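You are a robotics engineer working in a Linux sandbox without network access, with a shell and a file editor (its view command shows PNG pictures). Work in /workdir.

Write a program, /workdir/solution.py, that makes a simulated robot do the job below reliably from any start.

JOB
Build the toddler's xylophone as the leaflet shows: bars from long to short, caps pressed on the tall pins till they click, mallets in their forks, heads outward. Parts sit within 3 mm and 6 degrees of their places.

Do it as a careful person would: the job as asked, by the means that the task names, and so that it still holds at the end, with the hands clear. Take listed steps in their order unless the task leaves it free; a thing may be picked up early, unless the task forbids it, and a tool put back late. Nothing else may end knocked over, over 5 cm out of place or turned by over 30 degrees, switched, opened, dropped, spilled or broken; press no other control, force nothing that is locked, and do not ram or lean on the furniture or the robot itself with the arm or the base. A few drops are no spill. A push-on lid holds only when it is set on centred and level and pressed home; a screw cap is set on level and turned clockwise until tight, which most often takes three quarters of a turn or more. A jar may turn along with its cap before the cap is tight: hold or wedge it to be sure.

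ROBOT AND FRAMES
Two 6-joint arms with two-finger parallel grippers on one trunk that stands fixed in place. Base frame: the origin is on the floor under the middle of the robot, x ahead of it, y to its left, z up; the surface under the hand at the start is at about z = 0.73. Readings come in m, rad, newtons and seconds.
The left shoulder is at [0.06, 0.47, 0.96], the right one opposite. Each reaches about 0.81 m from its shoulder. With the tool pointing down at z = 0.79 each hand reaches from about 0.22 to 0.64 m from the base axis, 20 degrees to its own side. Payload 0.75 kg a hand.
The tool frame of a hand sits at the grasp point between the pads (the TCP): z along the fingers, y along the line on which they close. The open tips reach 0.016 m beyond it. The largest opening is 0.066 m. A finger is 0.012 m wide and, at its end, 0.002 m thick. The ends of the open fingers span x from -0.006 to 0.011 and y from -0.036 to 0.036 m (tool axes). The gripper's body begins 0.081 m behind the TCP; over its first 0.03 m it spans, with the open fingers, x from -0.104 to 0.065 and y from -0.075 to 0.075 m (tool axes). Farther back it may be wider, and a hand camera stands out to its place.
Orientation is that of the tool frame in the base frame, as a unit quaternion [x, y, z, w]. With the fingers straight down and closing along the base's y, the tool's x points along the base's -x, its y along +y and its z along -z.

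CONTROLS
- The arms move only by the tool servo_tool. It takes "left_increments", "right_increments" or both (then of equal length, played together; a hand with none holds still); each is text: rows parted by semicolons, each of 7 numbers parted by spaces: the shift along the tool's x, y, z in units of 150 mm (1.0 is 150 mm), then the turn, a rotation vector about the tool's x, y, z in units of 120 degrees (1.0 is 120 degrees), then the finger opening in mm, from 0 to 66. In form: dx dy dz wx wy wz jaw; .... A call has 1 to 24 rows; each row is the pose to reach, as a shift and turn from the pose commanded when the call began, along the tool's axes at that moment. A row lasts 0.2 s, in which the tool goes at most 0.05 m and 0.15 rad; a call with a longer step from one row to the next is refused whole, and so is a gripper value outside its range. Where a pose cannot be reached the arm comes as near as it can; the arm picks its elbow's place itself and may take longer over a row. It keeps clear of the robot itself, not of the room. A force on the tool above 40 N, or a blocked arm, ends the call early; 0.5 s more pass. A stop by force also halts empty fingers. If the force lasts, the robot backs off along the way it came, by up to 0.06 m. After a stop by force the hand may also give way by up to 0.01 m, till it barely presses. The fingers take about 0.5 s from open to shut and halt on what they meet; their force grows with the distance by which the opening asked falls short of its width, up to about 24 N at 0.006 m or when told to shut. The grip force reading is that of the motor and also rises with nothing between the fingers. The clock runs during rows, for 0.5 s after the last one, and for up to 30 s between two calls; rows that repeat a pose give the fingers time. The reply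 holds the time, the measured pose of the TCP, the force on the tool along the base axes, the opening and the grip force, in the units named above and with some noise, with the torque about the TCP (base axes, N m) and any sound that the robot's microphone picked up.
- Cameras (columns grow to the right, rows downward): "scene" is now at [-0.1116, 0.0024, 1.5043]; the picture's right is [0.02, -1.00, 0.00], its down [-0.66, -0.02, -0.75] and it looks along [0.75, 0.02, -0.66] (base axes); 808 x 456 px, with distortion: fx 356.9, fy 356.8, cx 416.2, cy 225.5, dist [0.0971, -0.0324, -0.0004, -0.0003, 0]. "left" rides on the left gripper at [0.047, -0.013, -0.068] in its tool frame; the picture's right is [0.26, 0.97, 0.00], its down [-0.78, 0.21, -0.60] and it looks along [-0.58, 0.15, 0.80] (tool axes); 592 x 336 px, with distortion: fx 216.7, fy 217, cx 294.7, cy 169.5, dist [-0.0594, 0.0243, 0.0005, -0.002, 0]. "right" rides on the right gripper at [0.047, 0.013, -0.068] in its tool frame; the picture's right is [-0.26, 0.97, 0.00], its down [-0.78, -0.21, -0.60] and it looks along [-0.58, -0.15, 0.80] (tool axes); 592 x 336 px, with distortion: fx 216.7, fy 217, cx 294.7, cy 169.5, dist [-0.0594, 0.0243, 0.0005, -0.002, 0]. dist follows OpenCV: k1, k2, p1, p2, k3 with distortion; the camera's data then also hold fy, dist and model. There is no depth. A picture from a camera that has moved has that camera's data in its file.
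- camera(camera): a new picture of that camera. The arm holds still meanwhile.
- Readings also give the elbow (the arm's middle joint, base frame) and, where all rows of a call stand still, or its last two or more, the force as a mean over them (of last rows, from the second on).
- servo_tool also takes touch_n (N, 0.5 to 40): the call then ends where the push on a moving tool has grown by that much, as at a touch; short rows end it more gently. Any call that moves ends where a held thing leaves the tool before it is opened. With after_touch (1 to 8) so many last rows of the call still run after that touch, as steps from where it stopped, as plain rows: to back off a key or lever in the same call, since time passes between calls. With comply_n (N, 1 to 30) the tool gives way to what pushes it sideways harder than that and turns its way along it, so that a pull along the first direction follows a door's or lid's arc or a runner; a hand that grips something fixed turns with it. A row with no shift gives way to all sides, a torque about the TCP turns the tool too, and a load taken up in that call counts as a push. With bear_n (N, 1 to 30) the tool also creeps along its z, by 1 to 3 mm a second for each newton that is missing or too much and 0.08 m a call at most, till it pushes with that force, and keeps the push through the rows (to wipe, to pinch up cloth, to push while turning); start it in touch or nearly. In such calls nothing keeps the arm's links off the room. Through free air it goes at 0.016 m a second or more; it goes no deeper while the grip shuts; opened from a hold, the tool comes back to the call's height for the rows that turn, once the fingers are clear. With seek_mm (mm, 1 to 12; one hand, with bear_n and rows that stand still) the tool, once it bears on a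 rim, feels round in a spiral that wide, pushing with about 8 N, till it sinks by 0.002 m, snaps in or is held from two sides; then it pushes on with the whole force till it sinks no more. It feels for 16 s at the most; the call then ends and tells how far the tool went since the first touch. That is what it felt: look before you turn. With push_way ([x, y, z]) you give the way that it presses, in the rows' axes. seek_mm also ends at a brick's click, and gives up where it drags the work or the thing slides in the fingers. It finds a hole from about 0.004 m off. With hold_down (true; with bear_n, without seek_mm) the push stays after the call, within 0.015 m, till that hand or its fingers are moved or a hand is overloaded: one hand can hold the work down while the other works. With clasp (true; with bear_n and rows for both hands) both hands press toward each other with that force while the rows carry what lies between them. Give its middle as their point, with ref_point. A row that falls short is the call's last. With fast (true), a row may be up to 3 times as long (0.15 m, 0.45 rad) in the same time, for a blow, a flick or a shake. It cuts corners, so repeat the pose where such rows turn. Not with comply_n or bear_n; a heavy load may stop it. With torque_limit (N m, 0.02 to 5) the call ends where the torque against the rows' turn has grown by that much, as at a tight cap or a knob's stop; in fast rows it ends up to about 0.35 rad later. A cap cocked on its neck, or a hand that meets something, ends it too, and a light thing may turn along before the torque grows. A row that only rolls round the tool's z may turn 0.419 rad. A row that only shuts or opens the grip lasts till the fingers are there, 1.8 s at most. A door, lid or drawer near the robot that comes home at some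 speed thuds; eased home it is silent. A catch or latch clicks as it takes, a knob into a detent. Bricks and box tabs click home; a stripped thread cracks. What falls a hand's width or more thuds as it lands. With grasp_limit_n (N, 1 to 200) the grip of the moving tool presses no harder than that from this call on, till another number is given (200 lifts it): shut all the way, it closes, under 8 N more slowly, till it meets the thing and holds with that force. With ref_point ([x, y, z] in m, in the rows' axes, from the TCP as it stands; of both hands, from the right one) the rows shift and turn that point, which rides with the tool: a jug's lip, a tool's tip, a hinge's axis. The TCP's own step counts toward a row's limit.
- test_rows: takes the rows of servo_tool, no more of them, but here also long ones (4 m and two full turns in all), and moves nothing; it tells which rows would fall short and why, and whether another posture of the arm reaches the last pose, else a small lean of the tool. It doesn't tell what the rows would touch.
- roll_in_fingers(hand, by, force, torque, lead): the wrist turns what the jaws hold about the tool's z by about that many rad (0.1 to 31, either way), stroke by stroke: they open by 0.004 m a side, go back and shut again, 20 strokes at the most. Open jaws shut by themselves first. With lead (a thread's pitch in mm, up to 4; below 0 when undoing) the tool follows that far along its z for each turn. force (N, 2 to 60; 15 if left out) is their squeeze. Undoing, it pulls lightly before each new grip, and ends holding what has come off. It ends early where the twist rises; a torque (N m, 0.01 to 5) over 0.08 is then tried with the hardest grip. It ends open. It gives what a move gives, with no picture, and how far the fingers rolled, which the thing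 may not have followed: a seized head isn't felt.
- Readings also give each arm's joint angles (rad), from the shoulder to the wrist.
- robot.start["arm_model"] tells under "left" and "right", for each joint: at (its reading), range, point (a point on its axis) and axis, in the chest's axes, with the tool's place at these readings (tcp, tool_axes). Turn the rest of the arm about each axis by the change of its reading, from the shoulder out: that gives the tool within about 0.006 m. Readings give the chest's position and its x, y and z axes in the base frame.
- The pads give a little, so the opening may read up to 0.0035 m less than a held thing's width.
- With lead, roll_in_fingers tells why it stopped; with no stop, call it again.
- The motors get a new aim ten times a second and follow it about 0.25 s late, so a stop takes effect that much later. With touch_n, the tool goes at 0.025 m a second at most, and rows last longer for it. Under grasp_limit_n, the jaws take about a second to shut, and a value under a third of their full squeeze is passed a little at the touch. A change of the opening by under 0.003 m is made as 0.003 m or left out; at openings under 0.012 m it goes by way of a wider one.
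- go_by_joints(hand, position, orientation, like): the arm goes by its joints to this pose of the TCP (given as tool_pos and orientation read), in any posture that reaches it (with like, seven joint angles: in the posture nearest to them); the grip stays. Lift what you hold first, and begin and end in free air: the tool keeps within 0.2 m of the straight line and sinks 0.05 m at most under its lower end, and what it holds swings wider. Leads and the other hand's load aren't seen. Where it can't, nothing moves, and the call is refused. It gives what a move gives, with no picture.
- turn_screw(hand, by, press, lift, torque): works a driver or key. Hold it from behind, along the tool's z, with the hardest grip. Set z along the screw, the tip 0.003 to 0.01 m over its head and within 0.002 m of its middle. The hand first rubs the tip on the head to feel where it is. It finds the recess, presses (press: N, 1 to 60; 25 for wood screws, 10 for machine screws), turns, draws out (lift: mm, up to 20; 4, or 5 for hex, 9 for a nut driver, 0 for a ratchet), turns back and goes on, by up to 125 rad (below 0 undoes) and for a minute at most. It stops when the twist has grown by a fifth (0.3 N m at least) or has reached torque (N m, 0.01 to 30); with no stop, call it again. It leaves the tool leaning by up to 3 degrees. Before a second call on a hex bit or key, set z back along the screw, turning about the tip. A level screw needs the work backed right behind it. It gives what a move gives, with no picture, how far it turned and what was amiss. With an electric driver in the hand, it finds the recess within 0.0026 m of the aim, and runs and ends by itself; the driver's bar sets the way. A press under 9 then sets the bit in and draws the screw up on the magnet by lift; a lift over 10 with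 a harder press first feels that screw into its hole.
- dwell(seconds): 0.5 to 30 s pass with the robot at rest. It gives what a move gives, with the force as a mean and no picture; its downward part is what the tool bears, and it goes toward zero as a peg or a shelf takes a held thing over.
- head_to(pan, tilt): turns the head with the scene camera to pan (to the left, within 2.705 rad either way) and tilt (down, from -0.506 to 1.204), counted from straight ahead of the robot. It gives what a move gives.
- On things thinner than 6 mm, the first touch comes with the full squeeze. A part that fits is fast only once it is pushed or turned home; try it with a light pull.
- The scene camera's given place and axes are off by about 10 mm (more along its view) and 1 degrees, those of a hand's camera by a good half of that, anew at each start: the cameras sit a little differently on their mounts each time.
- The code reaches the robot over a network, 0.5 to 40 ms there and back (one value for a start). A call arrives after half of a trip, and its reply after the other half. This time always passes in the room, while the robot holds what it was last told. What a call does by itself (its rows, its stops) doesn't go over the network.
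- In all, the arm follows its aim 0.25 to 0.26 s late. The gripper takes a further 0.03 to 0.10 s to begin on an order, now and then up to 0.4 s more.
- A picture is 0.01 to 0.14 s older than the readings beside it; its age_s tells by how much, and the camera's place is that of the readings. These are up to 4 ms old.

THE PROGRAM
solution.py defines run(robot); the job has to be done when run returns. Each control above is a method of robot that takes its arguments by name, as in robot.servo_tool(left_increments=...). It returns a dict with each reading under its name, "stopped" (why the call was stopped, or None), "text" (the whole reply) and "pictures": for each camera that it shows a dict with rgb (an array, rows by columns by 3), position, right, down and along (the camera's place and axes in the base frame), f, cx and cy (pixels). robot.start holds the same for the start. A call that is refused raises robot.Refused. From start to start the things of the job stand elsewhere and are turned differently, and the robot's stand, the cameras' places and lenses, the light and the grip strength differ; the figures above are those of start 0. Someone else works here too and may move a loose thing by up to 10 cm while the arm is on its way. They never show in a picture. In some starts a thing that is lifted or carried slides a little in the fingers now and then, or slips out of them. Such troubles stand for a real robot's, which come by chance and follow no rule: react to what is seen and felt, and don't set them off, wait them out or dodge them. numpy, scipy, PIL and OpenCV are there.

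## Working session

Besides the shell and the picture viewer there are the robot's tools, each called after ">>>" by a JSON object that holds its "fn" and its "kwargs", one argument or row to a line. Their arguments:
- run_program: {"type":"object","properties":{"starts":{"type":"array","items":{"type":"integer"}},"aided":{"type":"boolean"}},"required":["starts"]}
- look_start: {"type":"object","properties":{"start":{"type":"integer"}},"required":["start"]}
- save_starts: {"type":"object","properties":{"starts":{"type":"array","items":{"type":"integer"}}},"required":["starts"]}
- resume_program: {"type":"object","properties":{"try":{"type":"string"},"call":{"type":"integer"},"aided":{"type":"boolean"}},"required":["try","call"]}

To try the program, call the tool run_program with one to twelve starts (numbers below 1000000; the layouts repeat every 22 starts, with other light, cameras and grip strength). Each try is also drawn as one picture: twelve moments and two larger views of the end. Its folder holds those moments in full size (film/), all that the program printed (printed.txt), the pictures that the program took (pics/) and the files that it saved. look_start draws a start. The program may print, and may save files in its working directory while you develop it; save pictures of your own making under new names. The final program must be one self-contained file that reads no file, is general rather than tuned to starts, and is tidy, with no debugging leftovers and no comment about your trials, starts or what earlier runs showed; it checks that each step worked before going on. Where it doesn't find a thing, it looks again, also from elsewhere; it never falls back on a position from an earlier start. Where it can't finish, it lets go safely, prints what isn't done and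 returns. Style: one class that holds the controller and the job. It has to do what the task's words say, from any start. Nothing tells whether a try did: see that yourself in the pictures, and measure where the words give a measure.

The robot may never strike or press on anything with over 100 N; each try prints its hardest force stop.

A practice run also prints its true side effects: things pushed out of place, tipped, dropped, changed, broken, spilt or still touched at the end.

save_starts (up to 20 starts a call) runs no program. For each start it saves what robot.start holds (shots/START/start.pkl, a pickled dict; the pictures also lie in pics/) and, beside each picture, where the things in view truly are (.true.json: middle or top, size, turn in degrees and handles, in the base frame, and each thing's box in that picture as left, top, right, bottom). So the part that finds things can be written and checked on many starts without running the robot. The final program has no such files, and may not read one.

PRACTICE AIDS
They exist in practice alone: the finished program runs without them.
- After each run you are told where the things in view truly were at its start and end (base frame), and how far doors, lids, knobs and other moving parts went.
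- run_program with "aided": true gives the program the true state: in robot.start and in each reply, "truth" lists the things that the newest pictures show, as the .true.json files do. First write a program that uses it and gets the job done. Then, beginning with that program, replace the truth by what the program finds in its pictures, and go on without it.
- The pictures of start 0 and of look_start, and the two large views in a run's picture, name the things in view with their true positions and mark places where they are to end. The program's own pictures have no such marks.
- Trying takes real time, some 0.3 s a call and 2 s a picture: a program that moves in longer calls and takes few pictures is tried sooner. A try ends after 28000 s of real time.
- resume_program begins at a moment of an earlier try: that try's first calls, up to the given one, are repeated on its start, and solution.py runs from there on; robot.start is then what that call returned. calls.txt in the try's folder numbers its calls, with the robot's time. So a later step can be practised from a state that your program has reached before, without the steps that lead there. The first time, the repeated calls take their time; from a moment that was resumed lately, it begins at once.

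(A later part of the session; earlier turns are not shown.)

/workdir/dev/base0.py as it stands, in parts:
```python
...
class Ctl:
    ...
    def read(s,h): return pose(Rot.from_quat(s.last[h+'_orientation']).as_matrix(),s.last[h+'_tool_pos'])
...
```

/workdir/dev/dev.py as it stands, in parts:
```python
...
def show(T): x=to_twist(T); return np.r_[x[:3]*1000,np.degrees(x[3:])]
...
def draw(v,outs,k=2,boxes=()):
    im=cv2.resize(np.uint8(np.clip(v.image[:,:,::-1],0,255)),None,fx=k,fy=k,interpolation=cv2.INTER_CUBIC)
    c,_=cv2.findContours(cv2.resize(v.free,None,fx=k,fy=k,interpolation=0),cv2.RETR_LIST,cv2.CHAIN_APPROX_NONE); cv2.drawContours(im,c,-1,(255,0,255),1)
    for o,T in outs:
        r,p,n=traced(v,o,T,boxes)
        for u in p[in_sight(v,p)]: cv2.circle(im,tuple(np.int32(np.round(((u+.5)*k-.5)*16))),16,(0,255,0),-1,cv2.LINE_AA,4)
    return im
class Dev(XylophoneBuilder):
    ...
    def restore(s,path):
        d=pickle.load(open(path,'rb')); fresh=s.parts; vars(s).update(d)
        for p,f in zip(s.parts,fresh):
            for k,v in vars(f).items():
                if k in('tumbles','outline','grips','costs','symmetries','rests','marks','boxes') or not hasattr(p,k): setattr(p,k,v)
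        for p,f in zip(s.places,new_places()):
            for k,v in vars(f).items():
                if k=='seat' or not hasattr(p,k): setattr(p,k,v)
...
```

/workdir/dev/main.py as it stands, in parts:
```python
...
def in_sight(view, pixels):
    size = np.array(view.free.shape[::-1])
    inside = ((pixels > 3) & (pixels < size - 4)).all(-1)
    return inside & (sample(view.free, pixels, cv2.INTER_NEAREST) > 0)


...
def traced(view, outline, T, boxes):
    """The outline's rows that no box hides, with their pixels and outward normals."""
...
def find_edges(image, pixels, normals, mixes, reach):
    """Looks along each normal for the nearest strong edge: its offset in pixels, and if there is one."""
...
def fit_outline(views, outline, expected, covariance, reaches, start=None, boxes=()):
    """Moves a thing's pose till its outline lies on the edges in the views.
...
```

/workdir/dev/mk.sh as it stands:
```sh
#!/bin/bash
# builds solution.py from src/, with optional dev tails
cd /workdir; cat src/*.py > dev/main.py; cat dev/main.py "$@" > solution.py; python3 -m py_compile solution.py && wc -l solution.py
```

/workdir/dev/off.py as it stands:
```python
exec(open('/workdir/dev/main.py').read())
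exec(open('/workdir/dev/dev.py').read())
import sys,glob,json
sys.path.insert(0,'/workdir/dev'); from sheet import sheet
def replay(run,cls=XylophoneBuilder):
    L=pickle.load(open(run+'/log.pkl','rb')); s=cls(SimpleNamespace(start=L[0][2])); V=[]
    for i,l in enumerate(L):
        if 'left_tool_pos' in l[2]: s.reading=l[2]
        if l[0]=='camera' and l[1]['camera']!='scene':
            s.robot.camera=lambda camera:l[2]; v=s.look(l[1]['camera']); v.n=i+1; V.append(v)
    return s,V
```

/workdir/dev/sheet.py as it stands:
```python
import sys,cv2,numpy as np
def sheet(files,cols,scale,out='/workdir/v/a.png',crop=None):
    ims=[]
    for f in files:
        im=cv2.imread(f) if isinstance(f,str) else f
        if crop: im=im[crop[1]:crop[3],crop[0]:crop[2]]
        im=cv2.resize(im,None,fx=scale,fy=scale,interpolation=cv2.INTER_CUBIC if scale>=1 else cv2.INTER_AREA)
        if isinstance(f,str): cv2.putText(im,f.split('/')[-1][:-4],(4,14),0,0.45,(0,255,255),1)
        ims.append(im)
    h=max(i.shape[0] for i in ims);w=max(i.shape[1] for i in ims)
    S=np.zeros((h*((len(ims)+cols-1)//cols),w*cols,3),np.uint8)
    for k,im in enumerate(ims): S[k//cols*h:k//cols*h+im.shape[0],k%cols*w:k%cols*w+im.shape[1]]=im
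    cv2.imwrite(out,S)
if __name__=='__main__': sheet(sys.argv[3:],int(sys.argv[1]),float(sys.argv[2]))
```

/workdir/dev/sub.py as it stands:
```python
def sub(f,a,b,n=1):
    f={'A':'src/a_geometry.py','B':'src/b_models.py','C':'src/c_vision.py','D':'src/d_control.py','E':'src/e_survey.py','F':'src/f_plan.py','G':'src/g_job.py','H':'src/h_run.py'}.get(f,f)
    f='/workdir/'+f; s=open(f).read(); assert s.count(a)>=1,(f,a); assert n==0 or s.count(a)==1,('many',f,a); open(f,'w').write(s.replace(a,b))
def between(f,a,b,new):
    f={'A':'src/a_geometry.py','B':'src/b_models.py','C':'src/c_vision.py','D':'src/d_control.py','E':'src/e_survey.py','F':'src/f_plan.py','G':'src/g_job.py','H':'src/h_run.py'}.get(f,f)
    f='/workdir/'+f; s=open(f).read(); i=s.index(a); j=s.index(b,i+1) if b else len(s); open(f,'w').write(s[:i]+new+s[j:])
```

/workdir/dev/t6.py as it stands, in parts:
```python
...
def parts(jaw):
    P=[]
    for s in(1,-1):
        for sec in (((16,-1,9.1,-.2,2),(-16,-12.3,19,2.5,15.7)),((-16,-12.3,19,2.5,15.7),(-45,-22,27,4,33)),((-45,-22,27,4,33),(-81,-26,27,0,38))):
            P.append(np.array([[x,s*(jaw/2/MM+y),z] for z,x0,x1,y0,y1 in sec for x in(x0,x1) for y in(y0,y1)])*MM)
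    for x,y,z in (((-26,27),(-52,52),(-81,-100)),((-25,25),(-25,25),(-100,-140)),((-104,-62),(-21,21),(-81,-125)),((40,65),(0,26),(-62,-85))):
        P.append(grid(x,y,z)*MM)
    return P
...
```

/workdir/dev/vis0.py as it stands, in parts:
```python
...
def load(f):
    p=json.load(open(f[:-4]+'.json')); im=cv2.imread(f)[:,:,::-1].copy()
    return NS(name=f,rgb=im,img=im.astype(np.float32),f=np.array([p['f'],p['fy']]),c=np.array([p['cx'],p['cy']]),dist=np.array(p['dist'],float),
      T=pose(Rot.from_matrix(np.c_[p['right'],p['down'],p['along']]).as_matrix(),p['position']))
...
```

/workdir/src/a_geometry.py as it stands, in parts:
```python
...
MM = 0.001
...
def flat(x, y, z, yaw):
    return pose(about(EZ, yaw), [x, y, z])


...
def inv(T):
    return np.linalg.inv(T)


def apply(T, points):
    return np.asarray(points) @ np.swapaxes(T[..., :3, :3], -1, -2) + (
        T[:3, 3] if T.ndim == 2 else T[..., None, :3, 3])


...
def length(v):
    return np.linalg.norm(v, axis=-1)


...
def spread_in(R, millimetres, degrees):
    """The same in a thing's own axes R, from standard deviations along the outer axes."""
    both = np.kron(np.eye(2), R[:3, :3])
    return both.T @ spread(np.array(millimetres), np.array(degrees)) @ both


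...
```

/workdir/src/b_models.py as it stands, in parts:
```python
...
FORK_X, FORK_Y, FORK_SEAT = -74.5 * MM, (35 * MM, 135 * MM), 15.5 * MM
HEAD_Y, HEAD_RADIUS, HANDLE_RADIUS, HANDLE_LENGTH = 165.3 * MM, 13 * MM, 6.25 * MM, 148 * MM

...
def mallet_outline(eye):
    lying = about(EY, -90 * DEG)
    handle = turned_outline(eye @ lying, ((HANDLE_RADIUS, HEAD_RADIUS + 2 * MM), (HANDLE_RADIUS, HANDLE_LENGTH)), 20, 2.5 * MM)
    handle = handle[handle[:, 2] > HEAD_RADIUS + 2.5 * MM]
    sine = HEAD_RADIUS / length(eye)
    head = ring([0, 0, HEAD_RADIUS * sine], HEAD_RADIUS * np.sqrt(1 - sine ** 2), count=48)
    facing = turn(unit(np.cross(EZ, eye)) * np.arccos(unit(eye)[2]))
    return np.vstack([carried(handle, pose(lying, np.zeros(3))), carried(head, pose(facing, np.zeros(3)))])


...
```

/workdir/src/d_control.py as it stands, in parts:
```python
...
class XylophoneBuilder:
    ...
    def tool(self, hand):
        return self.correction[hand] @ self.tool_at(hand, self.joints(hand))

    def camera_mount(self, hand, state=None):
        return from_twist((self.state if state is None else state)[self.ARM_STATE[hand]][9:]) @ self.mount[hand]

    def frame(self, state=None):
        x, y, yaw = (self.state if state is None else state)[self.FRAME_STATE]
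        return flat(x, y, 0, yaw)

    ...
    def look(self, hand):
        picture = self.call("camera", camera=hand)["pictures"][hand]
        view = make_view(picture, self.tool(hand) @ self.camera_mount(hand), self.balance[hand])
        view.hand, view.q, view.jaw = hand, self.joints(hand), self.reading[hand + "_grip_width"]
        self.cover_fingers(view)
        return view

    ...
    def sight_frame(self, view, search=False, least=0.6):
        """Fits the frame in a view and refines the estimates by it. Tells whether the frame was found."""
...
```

```bash
cd /workdir && grep -n "DONE\|FAILED\|KEY\|STOPPED" runs/020_start0/o.txt | head -60; awk '/pink bar.s cap/{f=1} f' runs/020_start0/o.txt | cut -c1-170
```

```text
9:372 626 KEY heard snap
13:376 630 DONE the red bar's cap
27:397 665 KEY heard snap
31:401 669 DONE the orange bar's cap
44:424 708 KEY heard snap
48:428 712 DONE the yellow bar's cap
81:493 834 KEY heard snap
85:497 838 DONE the green bar's cap
100:521 882 KEY heard snap
104:525 886 DONE the teal bar's cap
117:549 930 KEY heard snap
121:553 934 DONE the blue bar's cap
141:588 997 KEY heard snap
145:592 1001 DONE the purple bar's cap
158:610 1032 KEY heard snap
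162:614 1036 DONE the pink bar's cap
241:770 1440 FAILED the left mallet
614 1036 DONE the pink bar's cap
614 1036 route mallet left final cost 4.33 [674.4 143.8  17.2] az -55 tilt 43 xz 0.65 lee 0.01
617 1044   check mallet [673.9 128.9  15.8   1.1  -1.2  90.3] d [-4.7 -6.5  2.9] 0.95 126
623 1055   check mallet [674.  128.9  15.6   1.3  -1.4  90.3] d [ 0.1  0.  -0.2] 0.97 128
625 1059   gripped w 23.2 short 0.2 [ 1.8  0.  -0.3]
626 1060 route mallet left final cost 0.16 [438.1 136.5  35.5] az -72 tilt 42 xz 0.67 lee 0.20
628 1063   held d [ 7.9  0.2 -8.8] [ -1.1 -29.4   0.7] 0.52 75
632 1103   held d [5.9 0.8 6.9] [ 1.   1.5 -0.3] 0.46 70
634 1135   held d [-7.3 -0.4 10.1] [ 0.2 21.5 -0.6] 0.68 87
634 1135 route mallet left rest [ 280.    60.     4.  -133.6 -103.     7.7] cost 1.78 [280.1  69.6  10. ] az -96 tilt 44 xz 0.68 lee 0.32
641 1163 route mallet left final cost 0.02 [281.7  17.    7.9] az -105 tilt 27 xz 0.46 lee 0.28
644 1172   check mallet [ 294.9   68.5    0.9 -131.  -105.8    7.3] d [-0.2  1.3 -3.1] 0.96 111
650 1183   check mallet [ 294.8   68.5    1.4 -131.2 -105.9    7.6] d [-0.1 -0.1  0.5] 0.94 138
654 1189   gripped w 10.8 short 2.4 [-1.  -0.  -3.5]
655 1190 route mallet left final cost 0.00 [440.6  79.6  38.5] az -90 tilt 30 xz 0.50 lee 0.42
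657 1192   held d [ 0.5 -0.2 -0.9] [ 0.  -0.5 -0. ] 0.83 72
657 1192   frame 657 0.82 49 [515.  -36.5   0. ] corr [ 0.2 -0.  -0.3] sd [0.3 0.1 0.4]
662 1202   held d [ 0.1 -0.1 -0.1] [ 0.  0. -0.] 0.77 67
662 1202   frame 662 0.85 57 [514.9 -36.6   0. ] corr [ 0.1  0.1 -0.1] sd [0.1 0.1 0.4]
662 1202   lined [ 0.2  0.4 19.3  0.2  0.4 18.9] 0.3
666 1208   frame 666 0.88 63 [514.9 -36.6   0.1] corr [ 0.1 -0.2 -0.3] sd [0.1 0.1 0.4]
666 1208   verify mallet [ 0.4  0.8 -6.2  0.7  0.8 -2.5] 0.87 81
668 1214   frame 668 0.88 395 [514.8 -36.4   0.1] corr [ 0.2 -0.2 -0.8] sd [0.1 0.1 0.1]
668 1214   verify mallet [ 0.9 -0.3 -2.4  1.6 -0.3 -4.2] 0.99 119
668 1214 route mallet left final cost 0.02 [441.5  71.8  33. ] az -90 tilt 31 xz 0.52 lee 0.42
670 1222   check mallet [440.6 129.9  26.4  -0.8   0.8  90. ] d [-1.2  1.5  0.7] 0.90 110
674 1229   check mallet [440.4 129.9  27.9   1.4  -1.4  89.8] d [-0.2 -0.   1.5] 0.91 117
676 1232   gripped w 10.8 short -1.5 [-2.9  0.   1.2]
677 1234 route mallet left final cost 0.00 [440.1  73.9  33.4] az -90 tilt 30 xz 0.50 lee 0.41
679 1236   held d [ 2.4  1.5 -3.1] [ 0.9  4.4 -1.5] 0.81 76
679 1236   frame 679 0.80 40 [514.4 -36.5   0.1] corr [ 1.1  0.1 -0.2] sd [0.3 0.1 0.4]
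681 1238   held d [-0.4  0.   0. ] [-0.1 -7.2  0.2] 0.82 82
681 1238   frame 681 0.73 35 [514.2 -36.8   0.2] corr [ 0.6  0.4 -0.3] sd [0.2 0.1 0.4]
681 1238   lined [-1.2  2.3 -0.3 -0.6  1.5 12.4] 7.3
688 1253   held d [ 1.5  0.1 -0.1] [ 0.1 -0.8 -0.1] 0.86 85
688 1253   frame 688 0.86 50 [514.  -36.8   0.2] corr [ 0.3  0.1 -0. ] sd [0.1 0.1 0.3]
688 1253   lined [ 0.8 -1.4 19.4 -0.1 -1.4 20.1] 0.7
691 1258   held d [-0.1 -0.   0. ] [ 0.   0.3 -0. ] 0.85 84
691 1258   frame 691 0.82 46 [514.  -36.8   0.2] corr [ 0.1 -0.   0. ] sd [0.2 0.1 0.3]
691 1258   lined [-0.2  0.6 17.9 -0.4  0.6 18. ] 0.2
695 1264   frame 695 0.91 61 [513.8 -36.7   0.2] corr [ 0.3 -0.2 -0. ] sd [0.1 0.1 0.3]
695 1264   verify mallet [ 0.4  0.7 -6.   0.6  0.6 -2. ] 0.88 85
697 1269   frame 697 0.79 380 [513.6 -36.3   0.3] corr [ 0.4 -0.2 -0.6] sd [0.1 0.1 0.1]
697 1269   verify mallet [ 1.8  0.1 -5.6  1.6  0.1 -4.6] 0.93 81
697 1269 route mallet left final cost 0.21 [440.2  75.6  32.9] az -90 tilt 19 xz 0.33 lee 0.41
699 1277   check mallet [438.2 131.4  24.9   0.5  -0.5  90.4] d [-1.5  2.7 -0.9] 0.91 109
704 1285   check mallet [438.3 130.6  27.1   0.7  -0.7  90.4] d [ 0.1 -0.9  2.2] 0.90 112
706 1289   gripped w 10.8 short -1.1 [-0.3  0.   1.5]
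707 1291 route mallet left final cost 0.04 [437.3  75.3  35.6] az -60 tilt 23 xz 0.33 lee 0.25
709 1292   held d [-0.1  1.4 -1. ] [ 0.5 -1.  -1.3] 0.81 71
709 1292   frame 709 0.71 83 [513.6 -36.8   0.3] corr [ 0.5  0.4 -1.1] sd [0.1 0.1 0.3]
713 1300   held d [ 1.7 -0.  -0.7] [-0.  -0.9  0.1] 0.83 75
713 1300   frame 713 0.67 64 [513.5 -37.1   0.4] corr [ 0.5  0.1 -0.8] sd [0.1 0.1 0.3]
713 1300   lined [ 0.1 -1.1 15.3 -0.1 -1.1 16.6] 0.8
715 1302   held d [ 0.4 -0.  -0.1] [-0.  -0.2  0. ] 0.86 78
715 1302   frame 715 0.74 74 [513.6 -37.4   0.4] corr [ 0.3  0.2 -0.8] sd [0.1 0.1 0.3]
715 1302   lined [-0.1  0.  17.9  0.1  0.  18. ] 0.1
719 1308   frame 719 0.72 73 [513.6 -37.6   0.4] corr [ 0.2 -0.  -0.8] sd [0.1 0.1 0.3]
719 1308   verify mallet [ 0.5  0.6 -5.2  0.4  0.5 -3.2] 0.85 105
721 1314   frame 721 0.88 397 [513.4 -37.6   0.4] corr [ 0.6  0.  -0.6] sd [0.1 0.1 0.1]
721 1314   verify mallet [ 0.4 -1.3 -2.6  0.7 -1.3 -3.9] 0.93 113
721 1314 route mallet left final cost 0.00 [438.7  69.1  32.4] az -90 tilt 31 xz 0.51 lee 0.41
723 1323   check mallet [437.3 128.7  25.1  -8.6 -10.2  90. ] d [-1.2  2.9 -0.3] 0.87 119
726 1327   check mallet [436.9 128.2  27.3   1.4  -1.4  90.3] d [-0.4 -0.5  2.2] 0.94 118
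727 1328 route mallet left final cost 0.16 [437.3  75.   33.2] az -90 tilt 18 xz 0.31 lee 0.41
729 1333   check mallet None
729 1333 route mallet right rest [ 340.    60.     4.   137.6 -105.9   -2.4] cost 3.35 [ 670.1 -210.    19. ] az 58 tilt 41 xz 0.63 lee 0.11
732 1352   check mallet [ 674.9 -202.2   15.1   -0.1   -0.1  -89.9] d [ 1.1 -0.6  0.8] 0.98 110
737 1361   check mallet [ 674.8 -202.1   15.1   -0.3   -0.3  -89.8] d [-0.2  0.1  0. ] 0.95 106
739 1364   gripped w 23.0 short -2.0 [-1.8 -0.   1.5]
740 1366 route mallet right rest [ 340.    60.     4.   141.5 -108.6    3.2] cost 1.21 [339.5  50.8   7.5] az 86 tilt 34 xz 0.55 lee 0.18
742 1376   held d [-0.4 -0.1  1.3] [ 0.  -2.8 -0.3] 0.96 69
746 1383 route mallet left final cost 0.04 [327.  108.4   7.9] az 105 tilt 27 xz 0.46 lee 0.23
749 1396   check mallet [ 345.7   58.4    0.1  142.6 -108.2    2. ] d [ 5.2  0.2 -3.9] 0.69 113
752 1400   check mallet [ 345.7   58.1    0.5  139.6 -106.9    8. ] d [-0.  -0.2  0.4] 0.89 137
756 1407 route mallet left final cost 1.69 [344.5  64.8   9. ] az -79 tilt 19 xz 0.32 lee 0.24
758 1414   check mallet [ 345.3   60.    -1.2  138.7 -105.6   10.9] d [-0.4  1.9 -2.4] 0.94 154
761 1418   check mallet [ 344.9   59.6   -0.3  138.1 -105.1   12. ] d [-0.5 -0.4  0.9] 0.91 150
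763 1422   gripped w 24.2 short -0.4 [-0.3  0.   0.2]
770 1440 FAILED the left mallet
772 1442   frame 772 0.90 545 [513.5 -37.1   0.5] corr [-0.3 -0.5 -0.1] sd [0.1 0.1 0.1]
772 1442   verify red bar [ 0.1 -0.7 -0.5  0.1  0.9 -2.6] 0.96 141
772 1442   verify orange bar [ 0.3  0.3  0.2  0.3  0.3 -0. ] 1.00 141
772 1442   verify yellow bar [ 0.2 -0.9  0.4  0.2 -0.2  1.2] 0.99 132
772 1442   verify green bar [ 1.   0.6 -0.   1.   0.6 -0.1] 0.99 89
772 1442   verify cap [-0.6  0.1  0.6] 1.00 58
772 1442   verify cap [-0.4  0.3  0.4] 1.00 58
772 1442   verify cap [ 0.2  0.3 -0.3] 0.93 54
772 1442   verify cap [ 0.2  0.3 -0.3] 1.00 58
775 1447   frame 775 0.95 485 [513.6 -37.1   0.5] corr [-0.2 -0.  -0.4] sd [0.1 0.1 0.1]
775 1447   verify teal bar [ 0.3  0.1 -0.3  0.4  0.  -0.7] 0.97 122
775 1447   verify blue bar [-0.2 -0.1  1.  -0.2  0.1  2.6] 1.00 113
775 1447   verify purple bar [0.2 0.1 0.2 0.2 0.2 0.1] 0.94 79
775 1447   verify pink bar [-0.9  0.3  1.4 -0.8 -0.8  2.8] 0.73 40
775 1447   verify cap [-0.1  0.   0.2] 1.00 58
775 1447   verify cap [-0.4  0.2  0.7] 1.00 58
775 1447   verify cap [-0.2  0.2  0.5] 1.00 58
775 1447   verify cap [ 0.4 -0.4 -0.7] 0.98 57
775 1447 ['the red bar', 'the blue bar', 'the pink bar', 'the left mallet', 'the right mallet']
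776 1450 real 1040 s, in calls 826 s
```

View /workdir/runs/020_start0/film.png

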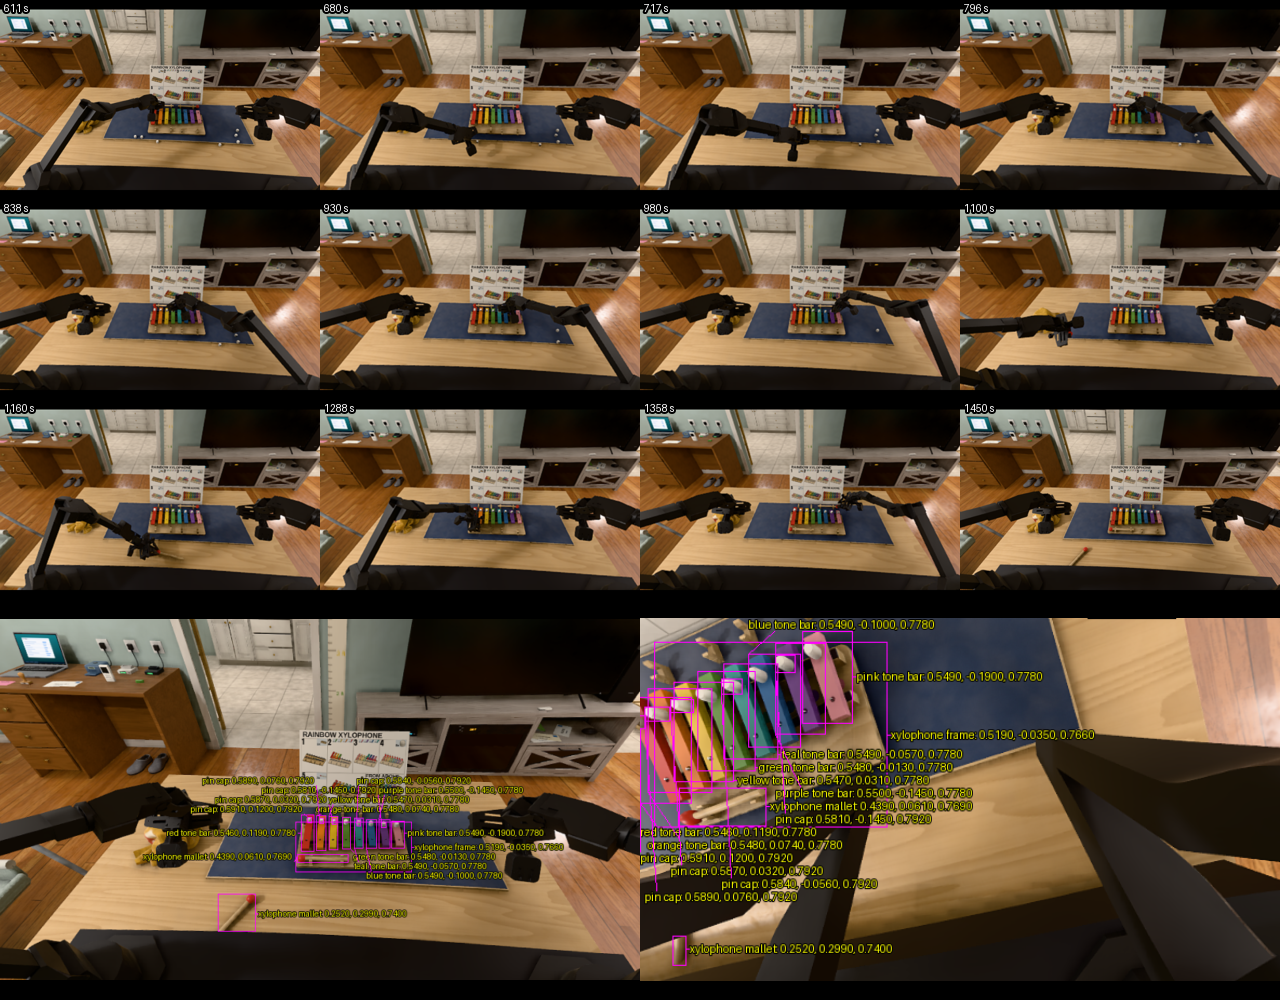

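```bash
cd /workdir && ls runs/020_start0/d | awk -F_ '$1>=617' | tr '\n' ' '; python3 dev/sheet.py 2 0.75 runs/020_start0/d/{623_check,628_held,632_held,634_held,657_held,666_verify}.jpg
```

```text
617_check.jpg 623_check.jpg 628_held.jpg 632_held.jpg 634_held.jpg 644_check.jpg 650_check.jpg 657_frame.jpg 657_held.jpg 662_frame.jpg 662_held.jpg 666_frame.jpg 666_verify.jpg 668_frame.jpg 668_verify.jpg 670_check.jpg 674_check.jpg 679_frame.jpg 679_held.jpg 681_frame.jpg 681_held.jpg 688_frame.jpg 688_held.jpg 691_frame.jpg 691_held.jpg 695_frame.jpg 695_verify.jpg 697_frame.jpg 697_verify.jpg 699_check.jpg 704_check.jpg 709_frame.jpg 709_held.jpg 713_frame.jpg 713_held.jpg 715_frame.jpg 715_held.jpg 719_frame.jpg 719_verify.jpg 721_frame.jpg 721_verify.jpg 723_check.jpg 726_check.jpg 729_check.jpg 732_check.jpg 737_check.jpg 742_held.jpg 749_check.jpg 752_check.jpg 758_check.jpg 761_check.jpg 772_frame.jpg 772_verify.jpg 775_frame.jpg 775_verify.jpg 
```

View /workdir/v/a.png

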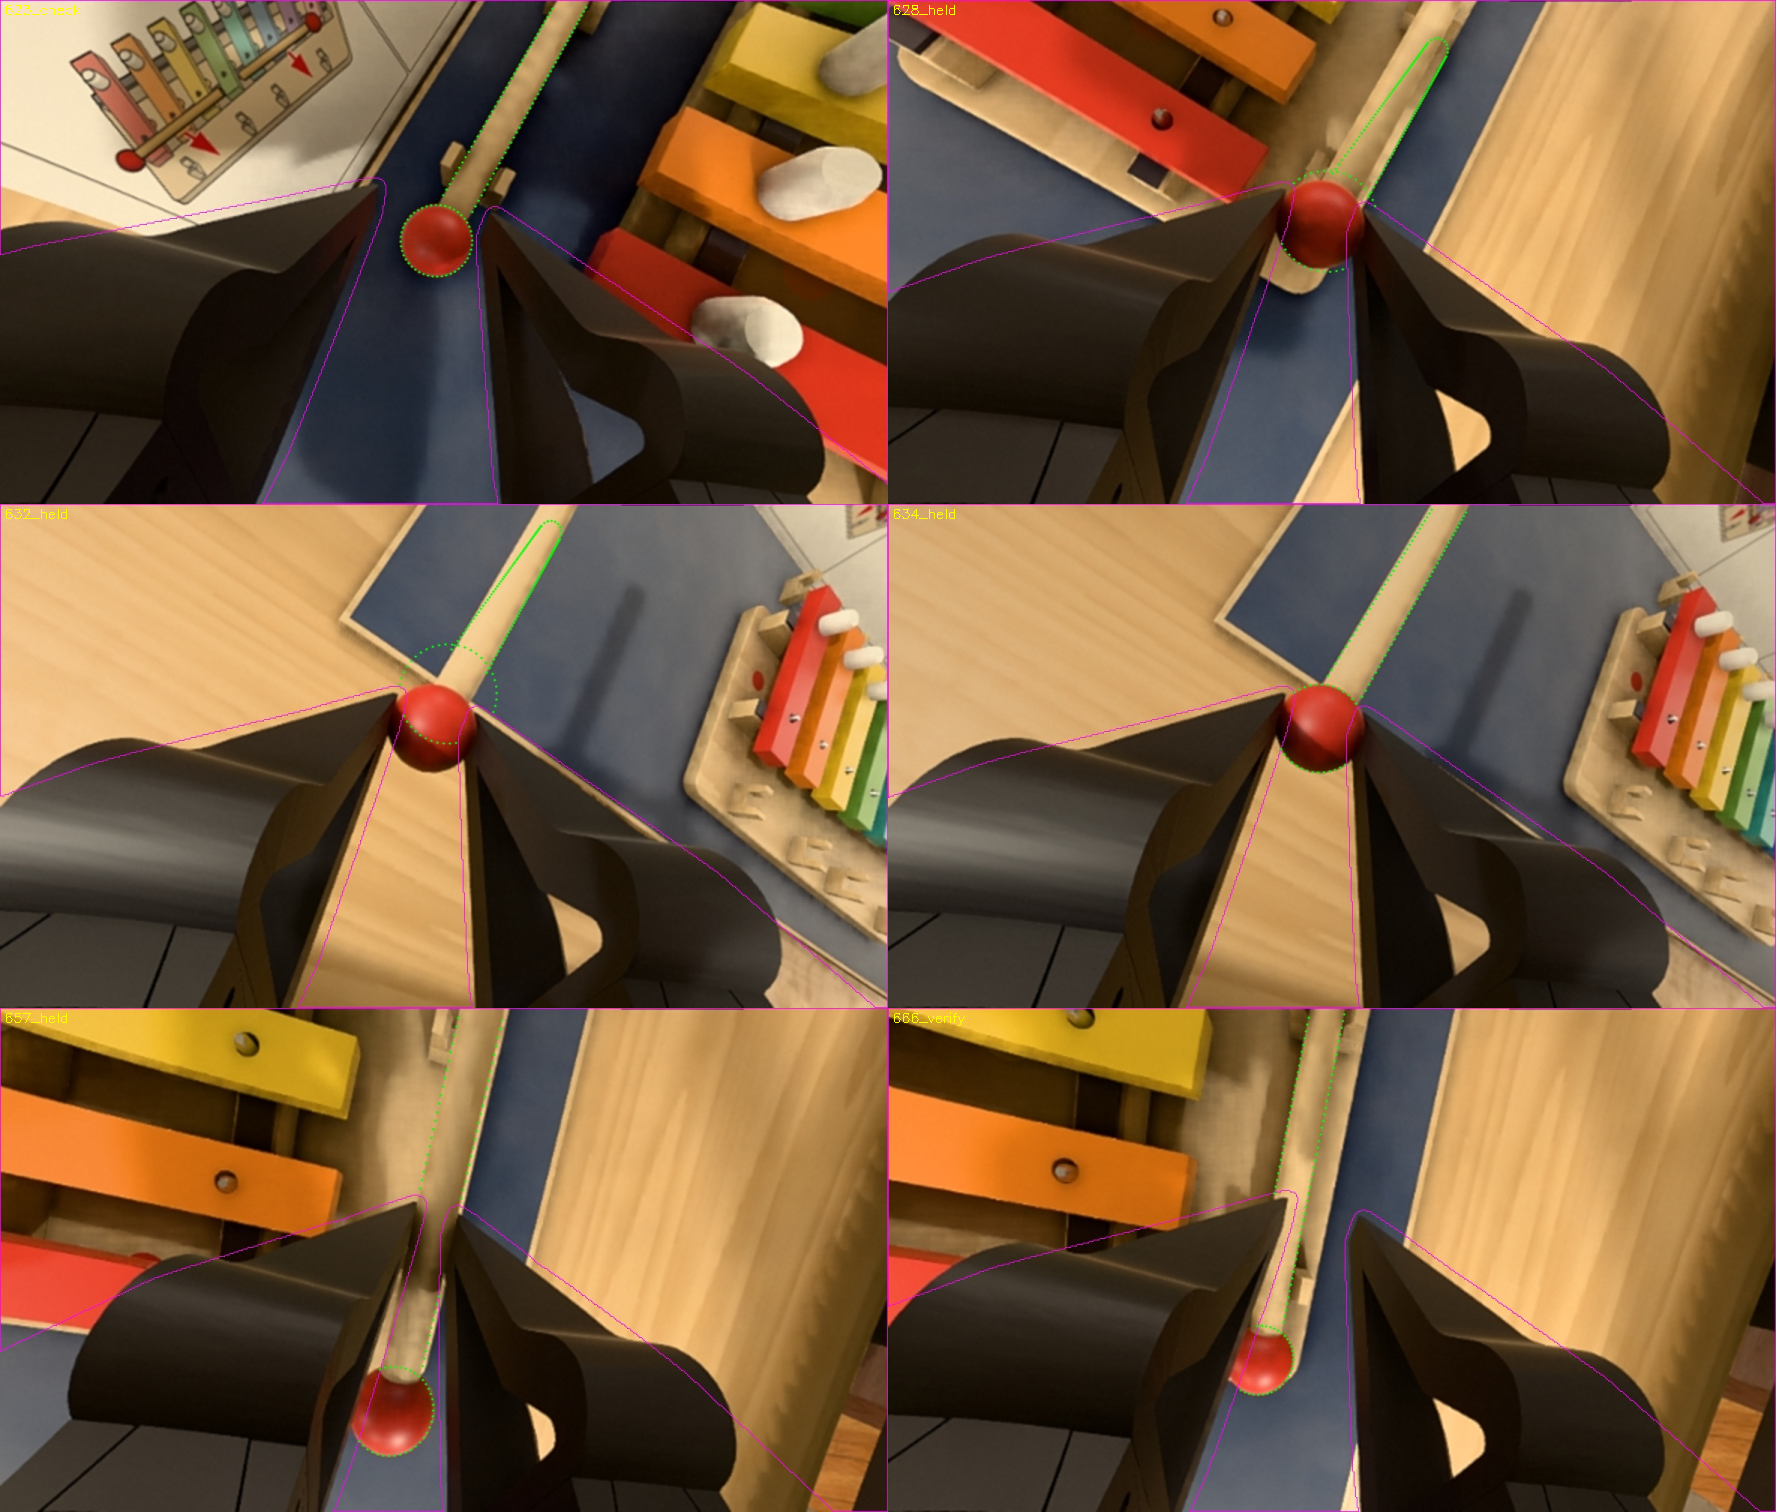

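```bash
cd /workdir && ls runs/020_start0 runs/020_start0/pics | head -30; ls runs/020_start0/pics | wc -l; python3 - <<'E'
import json,pickle
for S in (0,3):
  for t in json.load(open('shots/%d/pics/000_scene.true.json'%S))['things']:
    if 'mallet' in t['name'] or 'frame' in t['name']: print(t)
L=pickle.load(open('runs/020_start0/log.pkl','rb'))
print(len(L)); 
for l in L:
    if l[0]=='camera': print({k:v for k,v in l[2].items() if k in('taken',)}, l[1]); break
import glob; f=sorted(glob.glob('runs/020_start0/pics/*.json'))[-1]; print(f,open(f).read())
E
```

```text
runs/020_start0:
calls.txt
caps_614.pkl
d
film
film.png
log.pkl
o.txt
pics
printed.txt
solution.py

runs/020_start0/pics:
410_left.json
410_left.png
412_left.json
412_left.png
416_left.json
416_left.png
424_left.json
424_left.png
426_left.json
426_left.png
430_left.json
430_left.png
436_left.json
436_left.png
441_left.json
441_left.png
450_left.json
176
{'name': 'xylophone frame', 'centre': [0.521, -0.035, 0.766], 'size': [0.37, 0.192, 0.054], 'yaw': -90.0, 'tilt': 0, 'foot_top_z': [0.739, 0.793], 'box': [373, 252, 518, 318]}
{'name': 'xylophone mallet', 'centre': [0.676, 0.062, 0.755], 'size': [0.161, 0.026, 0.026], 'yaw': 90.0, 'tilt': 7, 'foot_top_z': [0.74, 0.769], 'box': [387, 238, 427, 246]}
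{'name': 'xylophone mallet', 'centre': [0.675, -0.133, 0.755], 'size': [0.161, 0.026, 0.026], 'yaw': -90.0, 'tilt': 7, 'foot_top_z': [0.74, 0.769], 'box': [450, 241, 503, 249]}
{'name': 'xylophone frame', 'centre': [0.521, 0.015, 0.766], 'size': [0.37, 0.192, 0.054], 'yaw': -90.0, 'tilt': 0, 'foot_top_z': [0.739, 0.793], 'box': [383, 159, 499, 218]}
{'name': 'xylophone mallet', 'centre': [0.676, 0.113, 0.755], 'size': [0.161, 0.026, 0.026], 'yaw': 90.0, 'tilt': 7, 'foot_top_z': [0.74, 0.769], 'box': [396, 148, 440, 157]}
{'name': 'xylophone mallet', 'centre': [0.676, -0.083, 0.755], 'size': [0.161, 0.026, 0.026], 'yaw': -90.0, 'tilt': 7, 'foot_top_z': [0.74, 0.769], 'box': [450, 154, 495, 163]}
414
{'taken': ''} {'camera': 'left'}
runs/020_start0/pics/841_right.json {"position": [0.4938, -0.097, 1.0159], "right": [-0.2658, -0.947, -0.18], "down": [-0.964, 0.2607, 0.0521], "along": [-0.0024, 0.1874, -0.9823], "f": 216.7, "cx": 294.7, "cy": 169.5, "fy": 217.0, "dist": [-0.0594, 0.0243, 0.0005, -0.002, 0], "model": "radial", "age_s": 0.045}
```

```bash
cd /workdir && cat >> dev/off.py <<'E'
from PIL import Image
def load(run,snap,first=None):
    """Dev restored from a snapshot, and a function that gives the view of call n (my numbering)"""
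    L=pickle.load(open(run+'/log.pkl','rb')); snap=os.path.abspath(snap); run=os.path.abspath(run); cwd=os.getcwd(); os.chdir('/tmp')
    s=Dev(SimpleNamespace(start=L[-1][2])); s.restore(snap); os.chdir(cwd)
    last=int([l for l in open(run+'/o.txt')][-1].split()[0]); n0=last-len(L)
    cams=[n0+i+1 for i,l in enumerate(L) if l[0]=='camera']
    files=sorted(glob.glob(run+'/pics/*.png'),key=lambda f:int(os.path.basename(f).split('_')[0]))[-len(cams):]
    def view(n):
        l=L[n-n0-1]; f=files[cams.index(n)]; h=l[1]['camera']; assert h in f
        p=json.load(open(f[:-3]+'json')); p['rgb']=np.array(Image.open(f))[...,:3]
        s.reading=l[2]; s.robot.camera=lambda camera:{**l[2],'pictures':{h:p}}; s.robot.Refused=ValueError
        v=s.look(h); v.n=n; return v
    s.L=L; s.n0=n0; s.cams=cams
    return s,view
E
cat > dev/t23.py <<'E'
exec(open('/workdir/dev/off.py').read())
s,view=load('runs/020_start0','runs/020_start0/caps_614.pkl'); os.chdir('/tmp')
m=s.parts[16]
# radii at known heights
def rad(v,T,tag):
    eye=apply(inv(T),v.T[:3,3])
    f=fit_outline([v],mallet_outline,T,spread_in(T,(5,5,.1),(.05,.05,3)),(5,3,2,1.5,1.5))
    rows,px,nm=traced(v,mallet_outline,f.T,()); k=in_sight(v,px); rows,px,nm=rows[k],px[k],nm[k]
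    off,ok=find_edges(v.image,px,nm,rows[:,9:],2)
    d=length(apply(f.T,rows[:,:3])-v.T[:3,3]); z=apply(inv(v.T)@f.T,rows[:,:3])[:,2]; mm=off*z/217*1000
    head=length(rows[:,:3])<.0135
    txt=''
    for a,b in((15,50),(50,90),(90,146)):
        k=ok&~head&(-rows[:,0]>a*MM)&(-rows[:,0]<b*MM); txt+=' %d-%d: %.2f(%d)'%(a,b,np.mean(mm[k]) if k.any() else np.nan,k.sum())
    print(tag,v.n,show(f.T)[:3],'%.2f'%f.share,'head %.2f mm %.2f px (%d)'%(np.mean(mm[ok&head]),np.mean(off[ok&head]),(ok&head).sum()),txt)
for n in (617,623): 
    v=view(n); s.sight_frame(v); rad(v,flat(.674,.129,.0155,np.pi/2),'stand')
for n in (732,737): 
    v=view(n); s.sight_frame(v); rad(v,flat(.675,-.202,.0155,-np.pi/2),'stand')
for n in (666,668,670,674,695,697,699,704,719,721,723,726,772):
    v=view(n); ok=s.sight_frame(v); rad(v,s.frame()@s.places[16].seat,'fork %d'%ok)
E
python3 dev/t23.py 2>&1 | grep -v Warn
```

```text
Traceback (most recent call last):
  File "/workdir/dev/t23.py", line 17, in <module>
    v=view(n); s.sight_frame(v); rad(v,flat(.674,.129,.0155,np.pi/2),'stand')
  File "<string>", line 24, in view
  File "<string>", line 27, in look
  File "<string>", line 1075, in look
  File "<string>", line 874, in tool
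  File "<string>", line 852, in joints
KeyError: 'left_joint angles'
```

```bash
cd /workdir && sed -i "s/        s.reading=l\[2\]; s.robot.camera=lambda camera:{\*\*l/        s.reading=[x[2] for x in L[:n-n0] if 'left_tool_pos' in x[2]][-1]; s.robot.camera=lambda camera:{**l/" dev/off.py && sed -i "s/s=Dev(SimpleNamespace(start=L\[-1\]\[2\])); s.restore(snap)/s=Dev(SimpleNamespace(start=[x[2] for x in L if 'left_tool_pos' in x[2]][-1])); s.restore(snap)/" dev/off.py && python3 dev/t23.py 2>&1 | grep -v Warn
```

```text
stand 617 [674.5 128.7  15.5] 0.98 head 0.09 mm 0.13 px (48)  15-50: -0.06(28) 50-90: -0.02(32) 90-146: -0.01(22)
stand 623 [674.6 128.9  15.5] 0.95 head 0.07 mm 0.12 px (48)  15-50: -0.13(28) 50-90: -0.06(32) 90-146: -0.07(22)
stand 732 [ 675.8 -203.    15.5] 0.96 head 0.16 mm 0.25 px (48)  15-50: -0.12(28) 50-90: -0.07(32) 90-146: -0.03(4)
stand 737 [ 675.6 -202.8   15.5] 0.96 head 0.08 mm 0.16 px (48)  15-50: -0.14(28) 50-90: -0.11(32) 90-146: -0.08(3)
fork 1 666 [441.5 128.5  29.7] 0.77 head -0.01 mm -0.02 px (27)  15-50: -0.07(14) 50-90: -0.33(27) 90-146: -0.21(29)
fork 1 668 [441.5 128.5  29.6] 0.77 head -0.45 mm -0.54 px (48)  15-50: -0.38(28) 50-90: -0.21(22) 90-146: 0.14(36)
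fork 1 670 [441.6 128.6  29.7] 0.81 head -0.01 mm -0.02 px (35)  15-50: -0.19(20) 50-90: -0.29(26) 90-146: -0.35(44)
fork 1 674 [441.  128.9  29.6] 0.79 head -0.11 mm -0.20 px (43)  15-50: -0.27(27) 50-90: -0.28(30) 90-146: -0.30(41)
fork 1 695 [441.  128.4  29.7] 0.79 head 0.03 mm 0.05 px (28)  15-50: -0.20(18) 50-90: -0.24(23) 90-146: -0.27(36)
fork 1 697 [440.6 128.1  29.7] 0.85 head -0.48 mm -0.58 px (48)  15-50: -0.30(28) 50-90: -0.19(17) 90-146: nan(0)
fork 1 699 [440.3 128.4  29.7] 0.87 head -0.14 mm -0.19 px (40)  15-50: -0.36(26) 50-90: -0.30(32) 90-146: -0.28(29)
fork 1 704 [440.  128.3  29.6] 0.87 head -0.05 mm -0.08 px (42)  15-50: -0.23(28) 50-90: -0.28(32) 90-146: -0.26(27)
fork 1 719 [439.6 126.8  29.6] 0.69 head -0.15 mm -0.25 px (43)  15-50: -0.32(28) 50-90: -0.24(30) 90-146: -0.19(22)
fork 1 721 [439.6 126.7  29.6] 0.75 head -0.45 mm -0.53 px (48)  15-50: -0.23(28) 50-90: -0.22(21) 90-146: 0.06(36)
fork 1 723 [439.3 127.2  29.7] 0.76 head 0.01 mm 0.02 px (43)  15-50: -0.22(28) 50-90: -0.31(32) 90-146: -0.25(44)
fork 1 726 [439.3 127.2  29.6] 0.84 head -0.13 mm -0.23 px (43)  15-50: -0.17(28) 50-90: -0.29(32) 90-146: -0.29(39)
fork 1 772 [439.  128.   29.7] 0.80 head -0.16 mm -0.14 px (48)  15-50: -0.05(28) 50-90: -0.31(32) 90-146: -0.16(44)
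```

```bash
cd /workdir && python3 - <<'E'
import sys; sys.path.insert(0,'dev')
from sub import *
sub('B','6.25 * MM, 148 * MM','6.05 * MM, 148 * MM')
sub('B','HEAD_RADIUS * np.sqrt(1 - sine ** 2), count=48)','HEAD_RADIUS * np.sqrt(1 - sine ** 2), (-0.6, 0.8, 0), 48)')
E
dev/mk.sh; python3 dev/t23.py 2>&1 | grep -v Warn
cat > dev/t24.py <<'E'
exec(open('/workdir/dev/off.py').read())
s,view=load('runs/020_start0','runs/020_start0/caps_614.pkl'); os.chdir('/tmp')
m=s.parts[16]
v=view(623); T=fit_outline([v],mallet_outline,flat(.674,.129,.0155,np.pi/2),spread_in(np.eye(4),(5,5,.1),(.05,.05,3)),(5,3,2,1.5,1.5)).T
s.reading=s.L[625-s.n0-1][2]; H=inv(s.tool('left'))@T; print(show(H)); ims=[]
for n in (628,632,634):
    v=view(n); own=SimpleNamespace(**{**vars(v),'T':s.camera_mount('left')})
    for pr in ((1.5,4,1.5),(1,1,1)):
      for reaches in ((2,1.5,1.5,1.5),(5,4,3,2,1.5,1.5)):
        f=fit_outline([own],mallet_outline,H,spread_in(H,(3,1.5,3),pr),reaches); print(n,pr,reaches[0],(f.T-H)[:3,3]*1e3,np.degrees(Rotation.from_matrix(f.T[:3,:3]@H[:3,:3].T).as_rotvec()),'%.2f %d'%(f.share,f.count))
    ims.append(draw(own,[(mallet_outline,f.T)],3)[:600,600:1300])
cv2.imwrite('/workdir/v/a.png',np.hstack(ims))
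E
python3 dev/t24.py
```

```text
1782 solution.py
stand 617 [674.4 128.8  15.5] 0.93 head -0.23 mm -0.34 px (48)  15-50: 0.09(28) 50-90: 0.18(32) 90-146: 0.18(22)
stand 623 [674.5 128.8  15.5] 0.93 head -0.17 mm -0.31 px (48)  15-50: 0.07(28) 50-90: 0.13(32) 90-146: 0.13(22)
stand 732 [ 675.7 -203.1   15.5] 0.97 head -0.10 mm -0.16 px (48)  15-50: 0.08(28) 50-90: 0.13(32) 90-146: 0.17(4)
stand 737 [ 675.4 -202.8   15.5] 0.96 head -0.10 mm -0.20 px (48)  15-50: 0.06(28) 50-90: 0.09(32) 90-146: 0.15(3)
fork 1 666 [441.5 128.   29.7] 0.88 head -0.11 mm -0.19 px (24)  15-50: 0.07(14) 50-90: -0.12(26) 90-146: -0.07(27)
fork 1 668 [441.4 129.1  29.6] 0.79 head -0.48 mm -0.59 px (48)  15-50: -0.17(28) 50-90: -0.04(22) 90-146: -0.10(36)
fork 1 670 [441.4 128.1  29.7] 0.84 head -0.32 mm -0.44 px (33)  15-50: -0.06(23) 50-90: -0.11(27) 90-146: -0.10(44)
fork 1 674 [441.1 128.3  29.6] 0.81 head -0.29 mm -0.52 px (39)  15-50: -0.07(28) 50-90: -0.06(29) 90-146: -0.13(41)
fork 1 695 [440.9 128.   29.7] 0.86 head -0.18 mm -0.32 px (28)  15-50: -0.03(17) 50-90: -0.06(23) 90-146: -0.07(35)
fork 1 697 [440.5 128.6  29.7] 0.87 head -0.51 mm -0.62 px (48)  15-50: -0.10(28) 50-90: -0.03(19) 90-146: nan(0)
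fork 1 699 [440.4 127.8  29.7] 0.86 head -0.33 mm -0.44 px (34)  15-50: -0.08(27) 50-90: -0.09(32) 90-146: -0.09(28)
fork 1 704 [440.1 127.9  29.6] 0.83 head -0.32 mm -0.53 px (39)  15-50: -0.09(28) 50-90: -0.09(32) 90-146: -0.07(26)
fork 1 719 [439.7 126.3  29.7] 0.73 head -0.37 mm -0.62 px (39)  15-50: -0.12(28) 50-90: -0.02(31) 90-146: -0.04(20)
fork 1 721 [439.6 127.4  29.6] 0.78 head -0.47 mm -0.56 px (48)  15-50: -0.12(28) 50-90: -0.09(22) 90-146: 0.17(36)
fork 1 723 [439.6 126.8  29.7] 0.80 head -0.41 mm -0.58 px (41)  15-50: -0.02(28) 50-90: -0.10(32) 90-146: -0.07(44)
fork 1 726 [439.4 126.7  29.6] 0.78 head -0.33 mm -0.57 px (39)  15-50: 0.03(28) 50-90: -0.09(32) 90-146: -0.10(38)
fork 1 772 [439.1 127.8  29.7] 0.79 head -0.72 mm -0.63 px (48)  15-50: 0.16(28) 50-90: -0.11(32) 90-146: 0.04(44)
[  2.1  -0.8   9.8 -15.7 135.4 -23. ]
628 (1.5, 4, 1.5) 2 [0.5 0.6 1.6] [ 0.5 -1.9 -0.5] 0.99 86
628 (1.5, 4, 1.5) 5 [0.5 0.6 1.6] [ 0.5 -1.9 -0.5] 0.99 86
628 (1, 1, 1) 2 [0.4 0.6 1.7] [ 0.8 -1.1 -0.3] 0.98 84
628 (1, 1, 1) 5 [0.4 0.6 1.7] [ 0.7 -1.1 -0.3] 0.98 84
632 (1.5, 4, 1.5) 2 [0.6 0.7 1.3] [ 0.1 -1.7 -0. ] 1.00 87
632 (1.5, 4, 1.5) 5 [0.6 0.7 1.3] [ 0.1 -1.7 -0. ] 1.00 87
632 (1, 1, 1) 2 [0.6 0.7 1.4] [ 0.3 -1.   0.1] 1.00 86
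632 (1, 1, 1) 5 [0.6 0.7 1.4] [ 0.3 -1.   0.1] 1.00 86
634 (1.5, 4, 1.5) 2 [0.7 0.7 1.3] [-0.2 -2.1  0.4] 1.00 88
634 (1.5, 4, 1.5) 5 [0.7 0.7 1.3] [-0.2 -2.1  0.4] 1.00 88
634 (1, 1, 1) 2 [0.6 0.7 1.4] [ 0.  -1.2  0.6] 1.00 88
634 (1, 1, 1) 5 [0.6 0.7 1.4] [ 0.  -1.2  0.6] 1.00 88
```

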